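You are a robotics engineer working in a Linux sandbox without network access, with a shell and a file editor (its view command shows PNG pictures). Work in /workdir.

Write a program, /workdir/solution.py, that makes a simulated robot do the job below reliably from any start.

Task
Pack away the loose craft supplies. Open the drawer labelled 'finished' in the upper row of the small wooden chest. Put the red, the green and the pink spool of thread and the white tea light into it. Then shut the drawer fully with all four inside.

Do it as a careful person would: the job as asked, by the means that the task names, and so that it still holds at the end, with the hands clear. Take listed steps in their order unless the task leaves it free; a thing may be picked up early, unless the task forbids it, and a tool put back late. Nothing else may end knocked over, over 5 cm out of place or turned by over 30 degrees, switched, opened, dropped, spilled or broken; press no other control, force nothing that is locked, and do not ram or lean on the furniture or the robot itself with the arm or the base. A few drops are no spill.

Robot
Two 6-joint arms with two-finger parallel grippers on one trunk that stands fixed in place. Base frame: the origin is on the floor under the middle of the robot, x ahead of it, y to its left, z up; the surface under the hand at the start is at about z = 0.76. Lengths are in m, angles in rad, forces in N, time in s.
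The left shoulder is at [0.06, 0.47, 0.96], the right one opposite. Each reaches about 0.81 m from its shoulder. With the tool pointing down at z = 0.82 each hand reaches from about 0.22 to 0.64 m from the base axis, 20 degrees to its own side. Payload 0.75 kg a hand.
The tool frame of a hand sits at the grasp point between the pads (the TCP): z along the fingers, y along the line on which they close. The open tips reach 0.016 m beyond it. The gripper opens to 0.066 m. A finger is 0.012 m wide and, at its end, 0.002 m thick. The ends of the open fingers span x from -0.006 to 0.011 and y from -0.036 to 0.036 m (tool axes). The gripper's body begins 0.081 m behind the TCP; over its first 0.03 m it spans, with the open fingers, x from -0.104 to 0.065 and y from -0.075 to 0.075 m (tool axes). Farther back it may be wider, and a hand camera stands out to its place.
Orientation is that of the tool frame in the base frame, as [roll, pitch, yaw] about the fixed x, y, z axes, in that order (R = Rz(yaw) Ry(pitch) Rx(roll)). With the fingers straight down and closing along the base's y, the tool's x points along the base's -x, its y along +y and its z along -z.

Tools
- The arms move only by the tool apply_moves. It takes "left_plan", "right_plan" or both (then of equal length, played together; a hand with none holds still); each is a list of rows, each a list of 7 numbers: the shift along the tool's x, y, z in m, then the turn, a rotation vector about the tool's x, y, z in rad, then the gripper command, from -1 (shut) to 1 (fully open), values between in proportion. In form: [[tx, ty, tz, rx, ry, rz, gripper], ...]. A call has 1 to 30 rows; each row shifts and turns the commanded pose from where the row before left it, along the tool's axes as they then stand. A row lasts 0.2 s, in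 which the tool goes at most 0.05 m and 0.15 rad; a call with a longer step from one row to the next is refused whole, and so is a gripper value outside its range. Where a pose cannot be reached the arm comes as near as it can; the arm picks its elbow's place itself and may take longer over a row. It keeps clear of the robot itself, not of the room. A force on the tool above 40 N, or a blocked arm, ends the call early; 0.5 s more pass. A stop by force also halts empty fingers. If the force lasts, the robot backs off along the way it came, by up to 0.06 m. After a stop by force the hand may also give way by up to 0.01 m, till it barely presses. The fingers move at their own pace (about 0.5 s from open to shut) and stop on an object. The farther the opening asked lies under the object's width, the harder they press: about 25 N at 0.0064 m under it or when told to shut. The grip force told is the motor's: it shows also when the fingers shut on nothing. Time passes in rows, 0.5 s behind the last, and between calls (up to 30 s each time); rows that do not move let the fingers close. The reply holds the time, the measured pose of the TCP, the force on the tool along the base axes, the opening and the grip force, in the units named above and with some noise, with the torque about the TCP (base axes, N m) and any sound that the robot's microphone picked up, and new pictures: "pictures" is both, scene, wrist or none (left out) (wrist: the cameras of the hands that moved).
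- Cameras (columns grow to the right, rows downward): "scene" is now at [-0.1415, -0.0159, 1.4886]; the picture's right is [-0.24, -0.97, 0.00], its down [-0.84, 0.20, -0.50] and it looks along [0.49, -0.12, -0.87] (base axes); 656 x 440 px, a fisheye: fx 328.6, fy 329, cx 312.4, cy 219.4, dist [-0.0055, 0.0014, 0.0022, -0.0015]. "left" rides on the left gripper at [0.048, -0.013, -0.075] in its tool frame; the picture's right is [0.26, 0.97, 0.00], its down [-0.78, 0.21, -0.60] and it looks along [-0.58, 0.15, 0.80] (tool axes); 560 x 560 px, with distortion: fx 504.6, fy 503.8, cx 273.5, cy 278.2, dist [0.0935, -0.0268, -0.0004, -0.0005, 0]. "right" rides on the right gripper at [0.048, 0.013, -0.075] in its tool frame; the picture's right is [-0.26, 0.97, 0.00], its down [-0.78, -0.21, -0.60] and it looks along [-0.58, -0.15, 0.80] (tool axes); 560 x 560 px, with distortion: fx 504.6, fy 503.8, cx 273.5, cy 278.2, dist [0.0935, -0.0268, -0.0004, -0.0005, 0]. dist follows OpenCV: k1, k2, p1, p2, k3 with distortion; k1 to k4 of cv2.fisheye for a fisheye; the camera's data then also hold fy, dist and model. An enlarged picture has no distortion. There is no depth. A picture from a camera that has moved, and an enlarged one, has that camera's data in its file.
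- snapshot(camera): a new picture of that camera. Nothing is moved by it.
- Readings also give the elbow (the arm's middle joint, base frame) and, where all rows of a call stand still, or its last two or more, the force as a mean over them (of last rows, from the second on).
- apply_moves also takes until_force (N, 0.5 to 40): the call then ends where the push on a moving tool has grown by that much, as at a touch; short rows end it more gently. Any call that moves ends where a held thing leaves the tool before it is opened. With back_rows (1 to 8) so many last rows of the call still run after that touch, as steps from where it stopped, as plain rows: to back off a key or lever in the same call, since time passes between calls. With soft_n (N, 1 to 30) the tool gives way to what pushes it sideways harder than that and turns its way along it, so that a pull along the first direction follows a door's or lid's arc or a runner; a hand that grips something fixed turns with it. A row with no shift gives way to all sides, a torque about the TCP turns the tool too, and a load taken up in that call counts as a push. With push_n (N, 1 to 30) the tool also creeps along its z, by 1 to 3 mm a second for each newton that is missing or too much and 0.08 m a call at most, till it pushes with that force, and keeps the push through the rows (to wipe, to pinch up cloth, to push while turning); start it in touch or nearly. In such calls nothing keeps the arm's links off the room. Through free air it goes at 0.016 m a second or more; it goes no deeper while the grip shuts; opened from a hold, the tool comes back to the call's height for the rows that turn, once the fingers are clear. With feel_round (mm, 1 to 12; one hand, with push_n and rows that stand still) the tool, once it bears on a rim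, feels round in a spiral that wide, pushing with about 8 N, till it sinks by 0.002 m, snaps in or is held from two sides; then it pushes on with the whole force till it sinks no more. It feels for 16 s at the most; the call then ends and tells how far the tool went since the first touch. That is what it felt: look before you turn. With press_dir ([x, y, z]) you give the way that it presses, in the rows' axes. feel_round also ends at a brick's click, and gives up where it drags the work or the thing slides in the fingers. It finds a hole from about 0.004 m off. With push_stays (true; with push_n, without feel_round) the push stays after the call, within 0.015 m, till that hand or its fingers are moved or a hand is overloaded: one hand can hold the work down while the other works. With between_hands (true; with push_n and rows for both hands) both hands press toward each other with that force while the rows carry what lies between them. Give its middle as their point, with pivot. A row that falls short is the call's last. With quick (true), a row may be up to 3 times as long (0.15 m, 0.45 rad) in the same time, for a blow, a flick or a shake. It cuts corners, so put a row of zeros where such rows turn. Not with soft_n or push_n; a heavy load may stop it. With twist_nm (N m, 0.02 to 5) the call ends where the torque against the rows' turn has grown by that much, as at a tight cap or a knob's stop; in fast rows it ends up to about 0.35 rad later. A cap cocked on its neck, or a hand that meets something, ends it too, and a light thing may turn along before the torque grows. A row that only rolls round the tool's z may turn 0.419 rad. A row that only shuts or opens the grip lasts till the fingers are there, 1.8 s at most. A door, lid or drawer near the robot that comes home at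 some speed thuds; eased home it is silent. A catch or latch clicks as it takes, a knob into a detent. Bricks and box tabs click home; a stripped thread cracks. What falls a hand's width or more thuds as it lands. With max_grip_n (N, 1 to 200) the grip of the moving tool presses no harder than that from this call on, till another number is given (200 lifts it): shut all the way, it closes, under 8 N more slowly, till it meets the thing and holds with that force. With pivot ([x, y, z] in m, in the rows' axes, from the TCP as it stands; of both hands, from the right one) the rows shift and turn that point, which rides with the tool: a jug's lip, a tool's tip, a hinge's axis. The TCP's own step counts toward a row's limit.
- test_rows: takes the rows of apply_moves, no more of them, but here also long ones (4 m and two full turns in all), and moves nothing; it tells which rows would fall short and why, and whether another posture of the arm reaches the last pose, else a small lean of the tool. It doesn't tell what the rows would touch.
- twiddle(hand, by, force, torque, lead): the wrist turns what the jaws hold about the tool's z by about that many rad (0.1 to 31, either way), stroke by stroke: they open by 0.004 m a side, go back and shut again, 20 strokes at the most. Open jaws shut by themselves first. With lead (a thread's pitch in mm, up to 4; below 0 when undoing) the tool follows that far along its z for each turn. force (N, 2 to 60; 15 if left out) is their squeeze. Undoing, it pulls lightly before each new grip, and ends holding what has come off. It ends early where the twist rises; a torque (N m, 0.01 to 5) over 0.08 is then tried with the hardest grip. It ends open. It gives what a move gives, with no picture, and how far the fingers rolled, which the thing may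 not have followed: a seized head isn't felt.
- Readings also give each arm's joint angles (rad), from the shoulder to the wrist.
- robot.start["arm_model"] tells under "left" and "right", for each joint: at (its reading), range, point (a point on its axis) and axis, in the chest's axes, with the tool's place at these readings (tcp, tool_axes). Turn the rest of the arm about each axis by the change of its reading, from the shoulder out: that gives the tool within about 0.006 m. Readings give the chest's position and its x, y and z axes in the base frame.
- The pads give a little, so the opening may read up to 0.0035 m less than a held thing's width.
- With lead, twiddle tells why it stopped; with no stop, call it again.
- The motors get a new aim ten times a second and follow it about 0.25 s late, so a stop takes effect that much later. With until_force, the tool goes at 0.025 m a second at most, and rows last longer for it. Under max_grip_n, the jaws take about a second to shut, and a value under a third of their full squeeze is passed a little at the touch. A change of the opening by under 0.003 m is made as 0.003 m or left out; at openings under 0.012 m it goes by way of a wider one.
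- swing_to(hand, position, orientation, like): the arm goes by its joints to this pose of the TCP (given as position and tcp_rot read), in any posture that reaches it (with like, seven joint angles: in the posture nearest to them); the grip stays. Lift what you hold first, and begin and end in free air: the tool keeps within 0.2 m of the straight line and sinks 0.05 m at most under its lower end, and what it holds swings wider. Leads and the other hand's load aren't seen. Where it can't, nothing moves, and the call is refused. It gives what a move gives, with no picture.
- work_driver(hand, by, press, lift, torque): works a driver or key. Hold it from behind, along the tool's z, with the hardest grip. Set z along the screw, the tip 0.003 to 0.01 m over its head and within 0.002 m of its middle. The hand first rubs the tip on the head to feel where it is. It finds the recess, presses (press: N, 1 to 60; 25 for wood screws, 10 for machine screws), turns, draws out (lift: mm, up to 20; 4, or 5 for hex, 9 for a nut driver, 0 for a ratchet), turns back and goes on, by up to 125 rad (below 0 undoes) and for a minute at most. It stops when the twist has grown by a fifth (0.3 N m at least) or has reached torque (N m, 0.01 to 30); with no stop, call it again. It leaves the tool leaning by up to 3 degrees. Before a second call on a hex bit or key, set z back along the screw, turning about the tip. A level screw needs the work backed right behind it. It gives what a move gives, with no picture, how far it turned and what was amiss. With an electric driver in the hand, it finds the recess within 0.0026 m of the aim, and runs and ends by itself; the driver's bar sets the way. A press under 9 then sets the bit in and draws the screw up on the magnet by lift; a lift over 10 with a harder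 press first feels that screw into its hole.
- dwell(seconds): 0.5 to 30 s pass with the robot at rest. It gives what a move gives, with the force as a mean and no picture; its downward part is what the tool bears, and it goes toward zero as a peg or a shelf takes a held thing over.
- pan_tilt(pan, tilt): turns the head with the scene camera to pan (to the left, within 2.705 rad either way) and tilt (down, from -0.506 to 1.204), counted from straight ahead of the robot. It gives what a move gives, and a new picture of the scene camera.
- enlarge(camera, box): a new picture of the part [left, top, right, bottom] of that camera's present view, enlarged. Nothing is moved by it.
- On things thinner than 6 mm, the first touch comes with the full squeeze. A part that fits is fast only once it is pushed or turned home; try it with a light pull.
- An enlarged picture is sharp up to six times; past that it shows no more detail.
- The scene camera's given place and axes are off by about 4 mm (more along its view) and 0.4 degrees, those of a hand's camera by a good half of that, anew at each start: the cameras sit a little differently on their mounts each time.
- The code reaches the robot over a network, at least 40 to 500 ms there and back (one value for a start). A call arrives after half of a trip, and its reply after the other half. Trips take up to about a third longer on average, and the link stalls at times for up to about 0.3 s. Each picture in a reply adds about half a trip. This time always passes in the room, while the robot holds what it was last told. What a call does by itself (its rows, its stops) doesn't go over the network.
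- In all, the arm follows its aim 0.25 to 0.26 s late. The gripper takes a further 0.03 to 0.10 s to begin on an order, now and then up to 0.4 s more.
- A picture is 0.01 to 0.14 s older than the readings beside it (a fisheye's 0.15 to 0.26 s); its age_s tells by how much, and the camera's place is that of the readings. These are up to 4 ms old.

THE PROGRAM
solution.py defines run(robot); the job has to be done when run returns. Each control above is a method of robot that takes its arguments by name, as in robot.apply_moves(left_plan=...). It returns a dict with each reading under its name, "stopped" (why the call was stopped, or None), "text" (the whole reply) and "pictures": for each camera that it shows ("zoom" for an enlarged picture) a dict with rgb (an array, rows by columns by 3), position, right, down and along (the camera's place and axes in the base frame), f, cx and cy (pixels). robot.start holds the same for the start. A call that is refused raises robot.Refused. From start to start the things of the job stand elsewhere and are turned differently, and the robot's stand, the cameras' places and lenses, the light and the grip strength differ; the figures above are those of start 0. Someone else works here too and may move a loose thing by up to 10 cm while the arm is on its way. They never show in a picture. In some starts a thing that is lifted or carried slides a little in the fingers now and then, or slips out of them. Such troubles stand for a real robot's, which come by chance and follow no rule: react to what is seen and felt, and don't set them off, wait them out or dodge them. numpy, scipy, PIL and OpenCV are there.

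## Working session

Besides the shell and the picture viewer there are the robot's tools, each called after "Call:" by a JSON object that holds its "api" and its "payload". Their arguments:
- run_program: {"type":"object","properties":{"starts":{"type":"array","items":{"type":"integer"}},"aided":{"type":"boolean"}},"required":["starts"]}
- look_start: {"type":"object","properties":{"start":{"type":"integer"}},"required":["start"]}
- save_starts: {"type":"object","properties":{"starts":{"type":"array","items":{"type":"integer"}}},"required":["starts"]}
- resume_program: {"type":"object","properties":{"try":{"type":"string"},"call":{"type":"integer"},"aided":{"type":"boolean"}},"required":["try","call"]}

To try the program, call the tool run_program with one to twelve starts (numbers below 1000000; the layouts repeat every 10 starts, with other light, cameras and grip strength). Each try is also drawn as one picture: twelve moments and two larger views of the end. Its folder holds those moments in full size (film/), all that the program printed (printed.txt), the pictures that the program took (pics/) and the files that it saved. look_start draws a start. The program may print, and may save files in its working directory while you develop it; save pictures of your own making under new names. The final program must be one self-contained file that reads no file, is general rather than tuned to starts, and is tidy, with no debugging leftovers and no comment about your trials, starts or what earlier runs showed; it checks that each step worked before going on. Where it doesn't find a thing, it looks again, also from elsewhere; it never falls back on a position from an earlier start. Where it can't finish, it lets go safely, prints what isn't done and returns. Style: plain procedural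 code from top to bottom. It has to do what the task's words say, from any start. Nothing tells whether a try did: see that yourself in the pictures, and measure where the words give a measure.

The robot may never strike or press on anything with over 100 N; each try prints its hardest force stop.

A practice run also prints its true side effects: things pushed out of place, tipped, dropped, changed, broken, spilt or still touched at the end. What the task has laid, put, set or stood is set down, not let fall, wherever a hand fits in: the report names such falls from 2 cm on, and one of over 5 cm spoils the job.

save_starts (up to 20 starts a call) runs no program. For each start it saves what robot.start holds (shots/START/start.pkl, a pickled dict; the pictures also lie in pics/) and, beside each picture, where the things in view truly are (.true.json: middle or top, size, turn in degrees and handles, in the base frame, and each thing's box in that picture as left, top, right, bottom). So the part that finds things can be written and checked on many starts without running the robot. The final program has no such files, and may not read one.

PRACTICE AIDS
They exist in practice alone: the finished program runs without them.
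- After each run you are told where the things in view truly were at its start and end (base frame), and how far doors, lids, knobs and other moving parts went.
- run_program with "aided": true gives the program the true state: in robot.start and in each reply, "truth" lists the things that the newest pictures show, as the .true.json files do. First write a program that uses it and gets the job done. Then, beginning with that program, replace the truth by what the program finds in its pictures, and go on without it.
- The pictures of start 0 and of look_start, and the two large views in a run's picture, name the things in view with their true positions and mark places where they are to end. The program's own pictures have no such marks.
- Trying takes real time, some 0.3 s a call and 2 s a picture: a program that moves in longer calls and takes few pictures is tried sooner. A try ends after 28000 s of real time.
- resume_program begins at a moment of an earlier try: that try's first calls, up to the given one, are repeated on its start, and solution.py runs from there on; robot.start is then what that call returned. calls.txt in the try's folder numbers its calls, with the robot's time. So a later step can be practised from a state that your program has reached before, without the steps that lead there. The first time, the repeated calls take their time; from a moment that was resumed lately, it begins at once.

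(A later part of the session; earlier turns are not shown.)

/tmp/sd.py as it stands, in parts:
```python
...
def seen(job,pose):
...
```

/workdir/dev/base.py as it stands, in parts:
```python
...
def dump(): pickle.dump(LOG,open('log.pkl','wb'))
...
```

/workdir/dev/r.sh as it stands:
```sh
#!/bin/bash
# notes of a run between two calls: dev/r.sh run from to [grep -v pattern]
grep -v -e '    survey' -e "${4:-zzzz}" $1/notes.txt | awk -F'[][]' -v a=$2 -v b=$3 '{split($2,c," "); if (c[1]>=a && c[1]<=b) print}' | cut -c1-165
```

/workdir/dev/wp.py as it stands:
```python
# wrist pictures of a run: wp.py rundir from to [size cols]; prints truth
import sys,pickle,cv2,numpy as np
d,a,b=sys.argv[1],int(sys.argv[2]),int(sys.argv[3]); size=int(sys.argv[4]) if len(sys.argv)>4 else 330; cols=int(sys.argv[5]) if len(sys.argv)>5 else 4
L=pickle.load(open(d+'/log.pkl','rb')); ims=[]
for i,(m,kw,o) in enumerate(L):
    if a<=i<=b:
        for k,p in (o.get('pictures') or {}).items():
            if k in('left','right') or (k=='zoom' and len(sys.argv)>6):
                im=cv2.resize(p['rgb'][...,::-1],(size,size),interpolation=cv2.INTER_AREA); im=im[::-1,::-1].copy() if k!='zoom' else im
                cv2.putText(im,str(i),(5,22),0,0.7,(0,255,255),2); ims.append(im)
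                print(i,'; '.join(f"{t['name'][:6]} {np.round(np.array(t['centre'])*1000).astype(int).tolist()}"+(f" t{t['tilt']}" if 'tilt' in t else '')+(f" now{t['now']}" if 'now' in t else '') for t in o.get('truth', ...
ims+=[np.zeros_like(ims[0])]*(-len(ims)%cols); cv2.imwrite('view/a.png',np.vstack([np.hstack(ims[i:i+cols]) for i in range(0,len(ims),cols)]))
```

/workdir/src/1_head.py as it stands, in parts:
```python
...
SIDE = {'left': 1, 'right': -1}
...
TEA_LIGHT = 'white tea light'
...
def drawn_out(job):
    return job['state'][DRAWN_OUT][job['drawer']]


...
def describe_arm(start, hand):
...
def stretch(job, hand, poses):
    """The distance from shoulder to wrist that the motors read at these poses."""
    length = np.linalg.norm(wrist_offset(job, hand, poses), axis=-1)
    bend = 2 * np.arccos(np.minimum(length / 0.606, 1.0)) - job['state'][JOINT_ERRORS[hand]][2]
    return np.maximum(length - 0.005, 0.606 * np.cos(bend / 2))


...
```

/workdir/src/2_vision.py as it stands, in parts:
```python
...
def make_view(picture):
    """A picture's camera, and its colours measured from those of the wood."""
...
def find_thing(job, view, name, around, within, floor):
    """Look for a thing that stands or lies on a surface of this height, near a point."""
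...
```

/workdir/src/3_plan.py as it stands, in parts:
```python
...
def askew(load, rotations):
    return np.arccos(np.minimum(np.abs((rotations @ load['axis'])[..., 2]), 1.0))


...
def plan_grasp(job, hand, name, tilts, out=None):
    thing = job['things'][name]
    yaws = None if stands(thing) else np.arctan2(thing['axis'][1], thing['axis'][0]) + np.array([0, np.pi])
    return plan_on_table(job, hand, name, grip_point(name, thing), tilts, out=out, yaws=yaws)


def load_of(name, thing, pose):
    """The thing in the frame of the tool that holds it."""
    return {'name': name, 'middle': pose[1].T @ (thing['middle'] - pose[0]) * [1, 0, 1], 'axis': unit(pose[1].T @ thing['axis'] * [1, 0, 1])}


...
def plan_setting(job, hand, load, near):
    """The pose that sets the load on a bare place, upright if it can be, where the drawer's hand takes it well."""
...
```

```bash
cd /workdir; cat > /tmp/a1.py <<'EOF'
exec(open('dev/load.py').read())
J=pickle.load(open('/tmp/jobs_341.pkl','rb'))
for k,job in J.items():
    name='red spool'; thing=job['things'][name]; job['misses']=0
    print(k,np.round(thing['middle'],3),'yaw',round(np.degrees(np.arctan2(thing['axis'][1],thing['axis'][0]))),{n[:5]:np.round(t['middle'][:2],2).tolist() for n,t in job['things'].items() if n!=name},'out',round(drawn_out(job),3))
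    for hand in SIDE:
        for t in [0.72,0.62,0.45,0.3,0.1,-0.2,-0.5,-0.7]:
            g=plan_grasp(job,hand,name,[t])
            if g:
                load=load_of(name,thing,g); s=plan_setting(job,hand,load,thing['middle'])
                print('  ',hand,t,'yaw',round(np.degrees(np.arctan2(g[1][1,1],g[1][0,1]))-90),'stretch',round(float(stretch(job,hand,g)),3),'setting',None if s is None else (np.round(s[0],2),round(float(askew(load,s[1])),2)))
EOF
python3 /tmp/a1.py
```

```text
91 [ 0.368 -0.096  0.774] yaw 133 {'green': [0.46, -0.09], 'pink ': [0.51, 0.23], 'white': [0.41, 0.07]} out 0.12
   left 0.72 yaw -47 stretch 0.516 setting (array([0.32, 0.05, 0.79]), 0.15)
   left 0.62 yaw -47 stretch 0.531 setting (array([0.32, 0.05, 0.79]), 0.25)
   left 0.45 yaw -47 stretch 0.56 setting (array([ 0.37, -0.04,  0.78]), 1.57)
   left 0.3 yaw -47 stretch 0.588 setting (array([ 0.37, -0.04,  0.78]), 1.57)
   right 0.72 yaw -47 stretch 0.521 setting (array([ 0.34, -0.03,  0.79]), 0.15)
   right 0.62 yaw -47 stretch 0.514 setting (array([ 0.34, -0.03,  0.79]), 0.25)
   right 0.45 yaw -47 stretch 0.504 setting (array([ 0.37, -0.04,  0.78]), 1.57)
   right 0.3 yaw -227 stretch 0.481 setting (array([ 0.37, -0.04,  0.78]), 1.57)
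   right 0.1 yaw -227 stretch 0.483 setting (array([ 0.37, -0.04,  0.78]), 1.57)
   right -0.2 yaw -227 stretch 0.493 setting (array([ 0.35, -0.03,  0.78]), 1.57)
   right -0.5 yaw -227 stretch 0.508 setting (array([ 0.37, -0.04,  0.79]), 0.17)
   right -0.7 yaw -227 stretch 0.521 setting (array([ 0.37, -0.04,  0.79]), 0.0)
115 [ 0.369 -0.103  0.774] yaw 32 {'green': [0.46, -0.09], 'pink ': [0.51, 0.23], 'white': [0.41, 0.07]} out 0.12
   right 0.45 yaw 32 stretch 0.396 setting (array([ 0.37, -0.04,  0.78]), 1.57)
   right 0.3 yaw 32 stretch 0.424 setting (array([ 0.37, -0.04,  0.78]), 1.57)
   right 0.1 yaw 32 stretch 0.462 setting (array([ 0.37, -0.04,  0.78]), 1.57)
137 [ 0.298 -0.104  0.774] yaw 40 {'green': [0.46, -0.09], 'pink ': [0.51, 0.23], 'white': [0.41, 0.07]} out 0.12
   right 0.45 yaw 40 stretch 0.354 setting (array([ 0.3 , -0.04,  0.78]), 1.57)
   right 0.3 yaw 40 stretch 0.381 setting (array([ 0.3 , -0.04,  0.78]), 1.57)
   right 0.1 yaw 40 stretch 0.42 setting (array([ 0.3 , -0.04,  0.78]), 1.57)
   right -0.2 yaw 40 stretch 0.479 setting (array([ 0.3 , -0.03,  0.78]), 1.57)
160 [ 0.297 -0.037  0.774] yaw 61 {'green': [0.46, -0.09], 'pink ': [0.51, 0.23], 'white': [0.41, 0.07]} out 0.12
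   left 0.45 yaw -119 stretch 0.514 setting (array([ 0.3 , -0.13,  0.78]), 1.57)
   left 0.3 yaw -119 stretch 0.528 setting (array([ 0.3 , -0.13,  0.78]), 1.57)
   left 0.1 yaw -119 stretch 0.55 setting (array([0.3 , 0.05, 0.78]), 1.57)
   right 0.45 yaw 61 stretch 0.405 setting (array([ 0.29, -0.13,  0.78]), 1.57)
   right 0.3 yaw 61 stretch 0.434 setting (array([ 0.3 , -0.13,  0.78]), 1.57)
   right 0.1 yaw 61 stretch 0.476 setting (array([ 0.3 , -0.13,  0.78]), 1.57)
   right -0.2 yaw 61 stretch 0.538 setting (array([ 0.3 , -0.12,  0.78]), 1.57)
367 [ 0.297 -0.127  0.774] yaw 28 {} out 0.119
   right 0.45 yaw 28 stretch 0.341 setting (array([ 0.3 , -0.04,  0.78]), 1.57)
   right 0.3 yaw 28 stretch 0.366 setting (array([ 0.3 , -0.04,  0.78]), 1.57)
   right 0.1 yaw 28 stretch 0.401 setting (array([ 0.3 , -0.04,  0.78]), 1.57)
   right -0.2 yaw 28 stretch 0.456 setting (array([ 0.3 , -0.03,  0.78]), 1.57)
   right -0.5 yaw 28 stretch 0.509 setting (array([ 0.3 , -0.04,  0.79]), 0.17)
```

```bash
cd /workdir; grep 'survey pink' runs/020_start342/notes.txt | cut -c1-120 | tail -12; dev/r.sh runs/020_start342 186 300 'front\|way\| move\|match' | head -50; dev/r.sh runs/020_start349 115 130 'front\|way' | head -30
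```

```text
[214 t=386]     survey pink  [0.495  0.1213 0.7761] az-0.00 25 1.00 f1.08 (21 0.88)
[248 t=446]     survey pink  [0.4951 0.1213 0.7761] az-0.00 25 1.00 f1.08 (19 0.79)
[289 t=508]     survey pink  [0.4951 0.1214 0.7761] az-0.00 25 1.00 f1.08 (21 0.88)
[306 t=545]     survey pink  [0.4986 0.1205 0.7754] az-0.00 36 1.00 f0.97 (32 0.89)
[308 t=545]     survey pink  [0.4986 0.1205 0.7754] az-0.00 36 1.00 f0.97 (32 0.89)
[310 t=545]     survey pink  [0.4987 0.1205 0.7754] az-0.00 36 1.00 f0.97 (32 0.89)
[332 t=587]     survey pink  [0.495  0.1215 0.7755] az-0.00 23 1.00 f1.09 (19 0.83)
[351 t=625]     survey pink  [0.4989 0.1207 0.775 ] az-0.00 36 1.00 f0.97 (32 0.89)
[353 t=625]     survey pink  [0.499  0.1207 0.775 ] az-0.00 36 1.00 f0.97 (32 0.89)
[355 t=625]     survey pink  [0.4991 0.1208 0.7751] az-0.00 36 1.00 f0.97 (32 0.89)
[378 t=667]     survey pink  [0.4941 0.1204 0.775 ] az-0.00 23 1.00 f0.95 (20 0.83)
[396 t=704]     survey pink  [0.5    0.1206 0.7748] az-0.00 36 1.00 f0.96 (23 0.64)
[187 t=334]   truth load pink  err [-1.2  0.4  1. ] [ 0.5 -0.7 -1.4] tilt 0 true 0
[187 t=334] load False [ 7.6 -0.  16.9] [-0.9 -0.1 -1.3] swing -0.02 28 1.0 0.0245
[188 t=338] ALERT drop pink  [0.49 0.19 0.96] 4 10
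[190 t=342] reached 0 of 7
[193 t=348] fetch white tea light left [0.393 0.09  0.784]
[196 t=357]   truth sight white err [-2.   3.7  2.1]  tilt 1 true 0
[198 t=360]   truth sight white err [-1.7  2.4  0.6]  tilt 1 true 0
[200 t=362]   truth sight white err [-0.7  1.1  0.6]  tilt 1 true 0
[203 t=368]   truth load white err [-1.3  0.7  0.5] [ 0.6 -1.1 -1. ] tilt 0 true 1
[203 t=368] load False [ 6.2  0.  12.8] [ 0.1 -0.7  1.1] swing -0.0 31 1.0 0.0372
[205 t=370]   truth load white err [-1.4  0.2  0.9] [-0.5 -1.5 -0.8] tilt 1 true 0
[205 t=370] load False [ 6.2  0.  12.8] [ 0.1 -0.5  1. ] swing 0.0 29 0.97 0.0372
[208 t=375] touch [ 0.6 -1.6  0.2]
[217 t=393]   truth sight white err [-0.9  2.7  1.9]  tilt 0 true 0
[220 t=397]   truth sight white err [-1.   1.4  1.5]  tilt 1 true 0
[222 t=400]   truth sight white err [-1.6  0.4  0.3]  tilt 1 true 0
[225 t=406]   truth load white err [-1.8 -0.2  0.2] [-0.4 -1.8 -0. ] tilt 1 true 1
[225 t=406] load False [ 6. -0. 13.] [ 0.  -0.5  0.6] swing -0.01 30 1.0 0.0372
[231 t=415]   truth load white err [-1.9  0.4  2.3] [-0.2 -1.3 -2.8] tilt 22 true 22
[231 t=415] load True [ 6. -0. 13.] [-6.9  0.2 -3.6] swing 0.94 24 0.83 0.0372
[231 t=415] reached 0 of 7
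[237 t=427]   truth load white err [ 3.7 -2.3  4.5] [-4.8 -1.3 -3.8] tilt 90 true 19
[237 t=427] load True [-0.9  0.   9.4] [ 6.5 -0.1  5.2] swing -0.95 30 1.0 0.0372
[239 t=430]   truth load white err [-0.8 -1.5 -1.2] [ 0.4 -1.6  1.1] tilt 0 true 1
[239 t=430] load False [ 5.5 -0.  14.6] [ 0.2 -0.3 -0.7] swing 0.0 30 1.0 0.0372
[242 t=434] touch [ 1.2  0.4 -0.9]
[251 t=455]   truth sight white err [-1.7  0.2  0.3]  tilt 0 true 0
[253 t=458]   truth sight white err [-1.7 -0.  -1. ]  tilt 0 true 0
[255 t=461]   truth sight white err [-1.8 -1.1 -1.2]  tilt 1 true 0
[258 t=467]   truth load white err [-2.3 -1.1 -1.6] [ 2.  -2.1  0.8] tilt 0 true 0
[258 t=467] load False [ 7.1  0.  14.8] [-1.  -0.1 -0.5] swing -0.01 30 1.0 0.0372
[264 t=477]   truth load white err [-1.9  0.3 -0.1] [ 0.4 -1.9 -0.3] tilt 16 true 15
[264 t=477] load False [ 7.1  0.  14.8] [-0.7 -0.4 -0.8] swing -0.01 27 0.9 0.0372
[276 t=489]   truth load white err [-1.   0.8  0.4] [ 0.7 -0.8 -0.9] tilt 15 true 14
[276 t=489] load False [ 7.1  0.  14.8] [-0.7 -0.2 -1.6] swing -0.01 30 1.0 0.0372
[277 t=491] reached 7 of 7
[278 t=492] touch [ 1.  -1.3 -0.1]
[283 t=498]   truth seen in drawer white err [-3.8 -1.   1.4]  tilt 0 true 0
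[283 t=498] in drawer [('red s', [0.129, -0.006, 0.035], 1.0, True), ('green', [0.095, 0.008, 0.036], 1.0, True), ('white', [0.077, -0.029, 0.025], 1.0, True)]
[115 t=232] fetch green spool right [ 0.358 -0.137  0.784]
[117 t=241]    move r [ 0.279 -0.133  0.841] err [ 7.4 -6.8 -2.9] rot 1.3 F 12 gap 0.0518 q5 0.808
[118 t=242]   match green [ 0.3648 -0.14    0.7731] az0.00 35 0.97 f0.68 (15 0.42)
[118 t=242]   truth sight green err [ 0.  -3.4 -1.2]  tilt 90 true 90
[119 t=244]    move r [ 0.329 -0.141  0.808] err [-2.6  2.4  0.8] rot 0.1 F 13 gap 0.0518 q5 0.689
[120 t=246]    move r [ 0.329 -0.141  0.808] err [ 1.2 -0.2 -0.4] rot 0.4 F 6 gap 0.0518 q5 0.675
[121 t=247]   match green [ 0.3628 -0.1396  0.7743] az0.00 32 0.89 f0.42 (15 0.42)
[121 t=247]   truth sight green err [-1.9 -3.  -0.1]  tilt 90 true 90
[122 t=249]    move r [ 0.359 -0.14   0.784] err [-1.6  0.5 -0.1] rot 0.3 F 13 gap 0.0518 q5 0.639
[123 t=250]   match green [ 0.3644 -0.1387  0.7745] az0.01 20 0.56 f0.13 (17 0.47)
[125 t=256] stopped stopped in row 3 (right hand): the held thing left the tool; the commanded pose is now the measured one [0.6, 2.1, -0.8]
[128 t=264]    move r [ 0.3  -0.45  1.12] err [-0.2 -0.3 -4. ] rot 1.3 F 14 gap 0.0 q5 1.672
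[130 t=264] fetch green spool right [ 0.354 -0.137  0.784]
```

View /workdir/runs/020_start342/film.png

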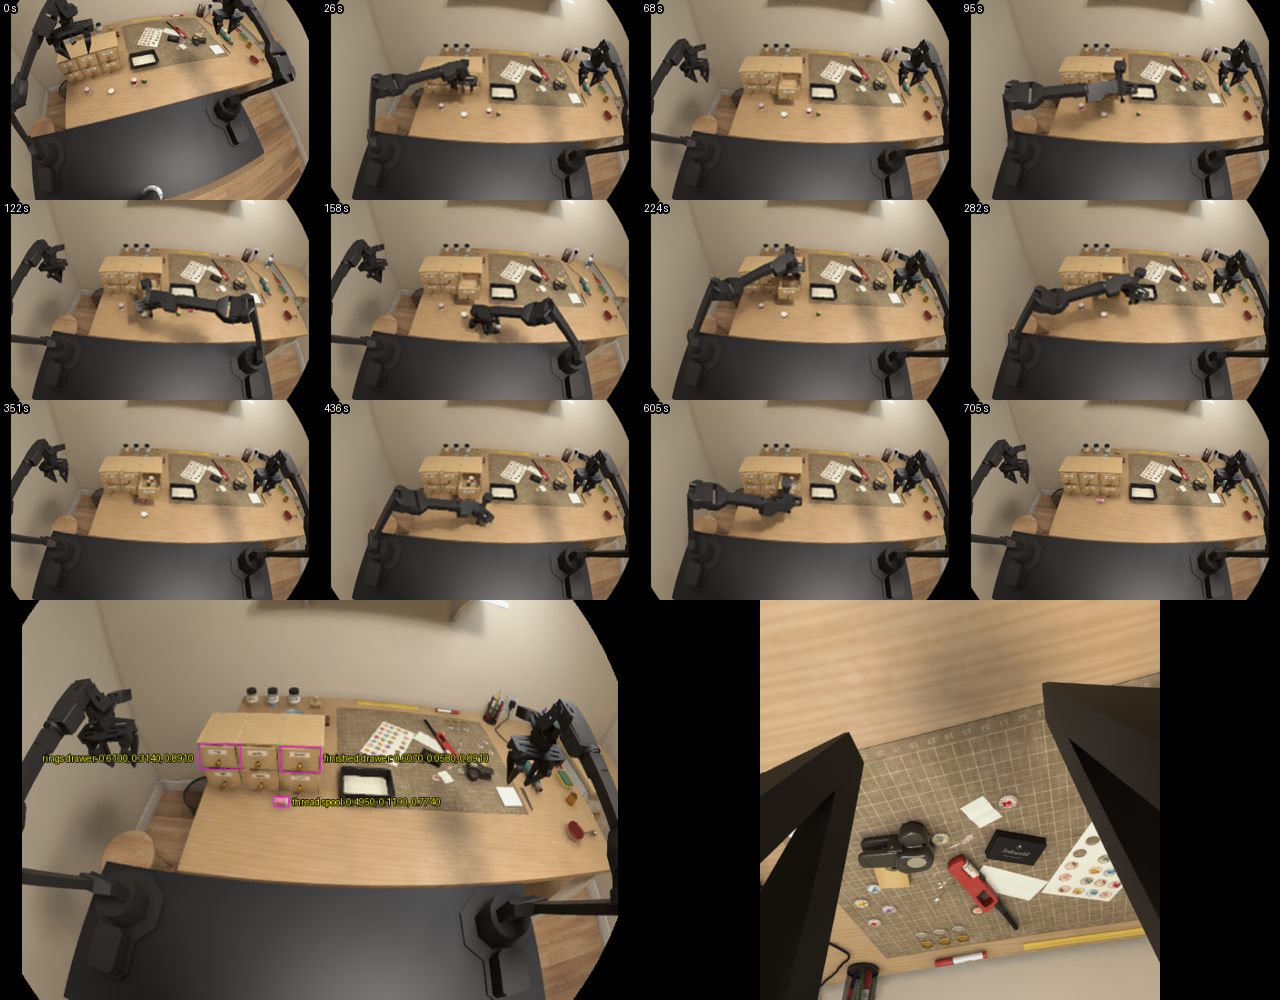

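```bash
cd /workdir; python3 dev/wp.py runs/020_start342 231 231 560 1; cp view/a.png view/b.png; grep -h 'load True\|load not' runs/01[4-8]*/notes.txt runs/020*/notes.txt | wc -l;  grep -h 'load False' runs/01[4-8]*/notes.txt runs/020*/notes.txt | wc -l; grep 'load True' runs/01[4-8]*/notes.txt runs/020*/notes.txt | cut -c6-140
```

```text
231 finish [493, 57, 891] now0.1191; thread [559, 53, 893] t180; thread [528, 66, 893] t0; thread [495, 119, 774] t90; tea li [498, 35, 961] t22; findin [639, 184, 860] t0
68
541
014_start154/notes.txt:[182 t=335] load True [ 5.7  0.  14.1] [-1.5  0.  -2.4] swing -0.03 25 0.81 0.0371
014_start165/notes.txt:[178 t=294] load True [ 5.7  0.  14.8] [-2.5 -0.2 -3.8] swing -0.02 24 0.8 0.0372
014_start198/notes.txt:[223 t=368] load True [ 7.  -0.  15.5] [-1.7  0.  -5.1] swing -0.04 24 0.8 0.0371
014_start210/notes.txt:[ 48 t=98] load True [14.7 -0.  17. ] [-2.3  0.3 -1.7] swing -0.05 33 1.0 0.0251
014_start232/notes.txt:[ 56 t=113] load True [13.2  0.  19.2] [-0.2  0.1 -4.8] swing -0.07 33 1.0 0.0258
014_start232/notes.txt:[101 t=192] load True [ 9.5  0.  19.7] [-1.2  0.6 -2.8] swing -0.03 30 1.0 0.0252
014_start81/notes.txt:[197 t=366] load True [11.9 -0.  17.6] [-1.2 -0.2 -2.7] swing -0.06 28 0.9 0.0252
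015_start300/notes.txt:[ 53 t=96] load True [15.8 -0.  18.4] [-2.  -0.6 -1.7] swing -0.04 35 1.0 0.026
015_start305/notes.txt:[ 53 t=93] load True [11.1  0.  17. ] [ 2.6  0.1 -0.5] swing 0.01 34 0.97 0.0259
015_start305/notes.txt:[ 99 t=163] load True [ 8.9 -0.  17.2] [ 0.7 -0.   1.5] swing -0.15 32 1.0 0.0245
015_start307/notes.txt:[156 t=283] load True [10.   0.  18.5] [-1.2 -0.1  4. ] swing -0.2 35 1.0 0.0268
015_start307/notes.txt:[196 t=345] load True [ 6.4  0.  19.6] [ 1.2  0.  -2.4] swing 0.12 30 1.0 0.0252
015_start315/notes.txt:[209 t=371] load True [ 7.1 -0.  14.8] [-0.9  0.  -3.2] swing -0.05 26 0.87 0.037
017_start323/notes.txt:[127 t=221] load True [13.   0.  15.9] [-0.5 -1.7  1.5] swing -0.36 34 1.0 0.0252
018_start300/notes.txt:[ 55 t=104] load True [12.7  0.  14.1] [-0.8  0.1 -3.6] swing -0.07 31 1.0 0.0244
018_start314/notes.txt:[ 53 t=100] load True [12.2  0.  15.4] [ 7.1 -0.1  5.7] swing -0.03 29 1.0 0.027
018_start314/notes.txt:[139 t=244] load True [11.5 -0.  19.1] [-1.7 -0.9 -2.4] swing -0.02 33 1.0 0.0251
018_start314/notes.txt:[150 t=262] load True [ 9.8 -0.  16.7] [-2.5  0.7  8.8] swing 0.07 27 0.82 0.0251
018_start338/notes.txt:[ 57 t=136] load True [10.4 -0.  19.2] [ 0.9 -1.3 -4.1] swing -0.04 31 0.91 0.0252
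020_start340/notes.txt:[114 t=224] load True [11.8 -0.  15.1] [-1.1  0.2 -2.9] swing -0.07 30 0.97 0.0241
020_start342/notes.txt:[231 t=415] load True [ 6. -0. 13.] [-6.9  0.2 -3.6] swing 0.94 24 0.83 0.0372
020_start342/notes.txt:[237 t=427] load True [-0.9  0.   9.4] [ 6.5 -0.1  5.2] swing -0.95 30 1.0 0.0372
020_start343/notes.txt:[205 t=380] load True [ 8.4 -0.  17.6] [2.  0.4 1. ] swing 0.11 35 1.0 0.0264
020_start343/notes.txt:[238 t=434] load True [ 4.6  0.  16.4] [-1.9 -0.3  3.3] swing -0.2 33 1.0 0.0374
020_start346/notes.txt:[ 70 t=138] load True [12.7  0.  17.4] [-2.   0.  -1.2] swing -0.04 31 0.97 0.025
```

View /workdir/view/b.png

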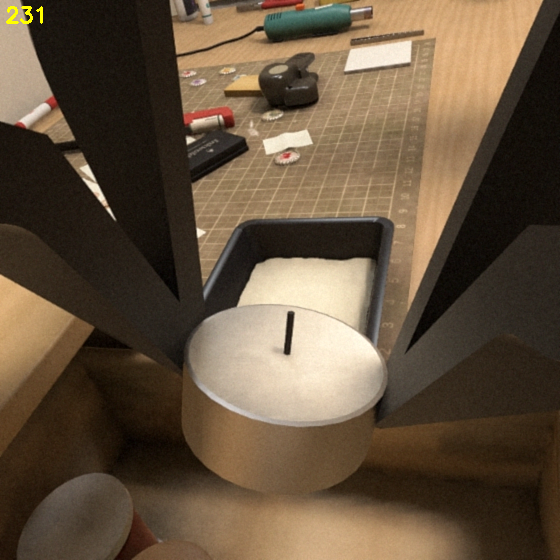

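```bash
cd /workdir; cat > /tmp/a2.py <<'EOF'
exec(open('dev/load.py').read())
L=pickle.load(open('runs/020_start341/log.pkl','rb'))
for i in (91,94,115,137):
    print(i,L[i][0],[t for t in L[i][2].get('truth',[]) if t['name']=='thread spool' and t['tilt']>45])
F=pickle.load(open('runs/020_start341/finds.pkl','rb'))
for f in F:
    if f[0] in (91,94,115,137) and f[5]=='red spool': print(f[0],np.round(np.degrees(np.arctan2(f[9]['axis'][1],f[9]['axis'][0]))),f[3].keys())
EOF
python3 /tmp/a2.py; ls dev; cat dev/refind.py 2>/dev/null
```

```text
91 enlarge [{'name': 'thread spool', 'centre': [0.369, -0.1, 0.774], 'size': [0.028, 0.028, 0.043], 'yaw': 123.0, 'tilt': 90, 'foot_top_z': [0.756, 0.792]}]
94 apply_moves [{'name': 'thread spool', 'centre': [0.369, -0.1, 0.774], 'size': [0.028, 0.028, 0.043], 'yaw': 123.0, 'tilt': 90, 'foot_top_z': [0.756, 0.792]}]
115 enlarge [{'name': 'thread spool', 'centre': [0.369, -0.1, 0.774], 'size': [0.028, 0.028, 0.043], 'yaw': 123.0, 'tilt': 90, 'foot_top_z': [0.756, 0.792]}]
137 enlarge [{'name': 'thread spool', 'centre': [0.298, -0.101, 0.774], 'size': [0.028, 0.028, 0.043], 'yaw': -50.0, 'tilt': 90, 'foot_top_z': [0.758, 0.79]}]
91 133.0 dict_keys(['eye', 'axes', 'hand'])
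94 27.0 dict_keys(['eye', 'axes', 'hand', 'angles'])
115 32.0 dict_keys(['eye', 'axes', 'hand'])
137 40.0 dict_keys(['eye', 'axes', 'hand'])
base.py
build.py
clear.py
devlib.py
e1.py
e2.py
e3.py
e4.py
ev.sh
fin.py
fric.py
inject.py
jobs.py
load.py
mont.py
n.sh
old.py
opt.py
plot.py
probe.py
r.sh
rp.py
tr.py
v0.py
wp.py
```

```bash
cd /workdir; cat > dev/refind.py <<'EOF'
# collect the looks at lying spools from runs into /tmp/lying.pkl
import sys; exec(open('dev/load.py').read())
out=[]
for d in sys.argv[1:]:
    if not os.path.exists(d+'/finds.pkl'): continue
    F=pickle.load(open(d+'/finds.pkl','rb'))
    if not any(f[9] and abs(f[9]['axis'][2])<0.5 and f[8]<0.8 for f in F): continue
    L=pickle.load(open(d+'/log.pkl','rb')); seen=set()
    for f in F:
        call,state,drawer,cam,hid,name,around,within,floor,r,off=f
        if r is None or floor>0.8 or name==TEA_LIGHT: continue
        T=[t for t in L[call][2].get('truth',[]) if t['name']=='thread spool']
        if not T: continue
        t=min(T,key=lambda t:np.linalg.norm(t['centre']-r['middle']))
        if np.linalg.norm(t['centre']-r['middle'])>0.025 or not 45<t['tilt']<135: continue
        key=(name,cam['hand'],tuple(np.round(t['centre'],2)),call if cam['hand'] else 0)
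        if key in seen: continue
        seen.add(key)
        out.append(dict(run=d,call=call,state=state,drawer=drawer,cam=cam,hid=hid,name=name,around=around,within=within,floor=floor,r=r,t=t,off=off,pic=L[call][2]['pictures'][cam['hand'] or 'zoom'],start={k:L[0][2][k] for k in('arm_model','chest position')}))
pickle.dump(out,open('/tmp/lying.pkl','wb')); print(len(out))
for o in out:
    e=(np.degrees(np.arctan2(o['r']['axis'][1],o['r']['axis'][0]))-o['t']['yaw'])%180-90
    if abs(e)>8: print(o['run'][-3:],o['call'],o['cam']['hand'],o['name'],round(e),o['r']['hits'],round(o['r']['axis'][2],1))
EOF
python3 dev/refind.py runs/01[578]_* runs/020_*
```

```text
128
341 91 None red spool -80 36 0.0
```

```bash
cd /workdir; cat > /tmp/a3.py <<'EOF'
exec(open('dev/load.py').read())
D=pickle.load(open('/tmp/lying.pkl','rb'))
ALL=[]
def note_match(view,name,fits): ALL.append(fits)
for o in D:
    job={'state':o['state'],'drawer':o['drawer'],'things':{},'stowed':{}}
    for h in SIDE: job[h]=describe_arm(o['start'],h)
    view=make_view(o['pic']); view.update(o['cam']); view['hidden']=cv2.imdecode(o['hid'],0).astype(np.float32)
    find_thing(job,view,o['name'],o['around'],o['within'],o['floor'])
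    fits=sorted(ALL[-1],key=lambda f:-f['hits']*f['share'])
    err=lambda f:round((np.degrees(np.arctan2(f['axis'][1],f['axis'][0]))-o['t']['yaw'])%180-90) if abs(f['axis'][2])<0.5 else 'up'
    close=[f for f in fits if f['hits']*f['share']>0.85*fits[0]['hits']*fits[0]['share']]
    if any(err(f)=='up' or abs(err(f))>10 for f in close): print(o['run'][-3:],o['call'],o['cam']['hand'],o['name'][:5],[(err(f),f['hits'],round(f['share'],2),round(float(f['filled']),2),round(float(f['middle'][2]),4)) for f in close])
EOF
python3 /tmp/a3.py
```

```text
Traceback (most recent call last):
  File "/tmp/a3.py", line 9, in <module>
    find_thing(job,view,o['name'],o['around'],o['within'],o['floor'])
    ~~~~~~~~~~^^^^^^^^^^^^^^^^^^^^^^^^^^^^^^^^^^^^^^^^^^^^^^^^^^^^^^^
  File "prog", line 1502, in find_thing
IndexError: list index out of range
```

```bash
cd /workdir; sed -i 's/^    find_thing(job/    _find(job/' /tmp/a3.py; python3 /tmp/a3.py
```

```text
304 102 None green [(-6, 36, np.float64(1.0), 1.0, 0.7732), (-13, 36, np.float64(1.0), 0.98, 0.7742), (-78, 35, np.float64(0.97), 0.98, 0.7731)]
337 118 None green [(2, 36, np.float64(1.0), 1.0, 0.7741), (-11, 35, np.float64(0.97), 0.99, 0.774)]
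340 216 None pink  [(-5, 36, np.float64(1.0), 0.98, 0.7746), (-78, 36, np.float64(1.0), 0.99, 0.7749)]
341 91 None red s [(-80, 36, np.float64(1.0), 0.99, 0.7741), (-1, 36, np.float64(1.0), 1.0, 0.7741), (-7, 36, np.float64(1.0), 0.99, 0.7749)]
342 56 None red s [(-2, 36, np.float64(1.0), 1.0, 0.7765), (11, 36, np.float64(1.0), 0.99, 0.7772)]
```

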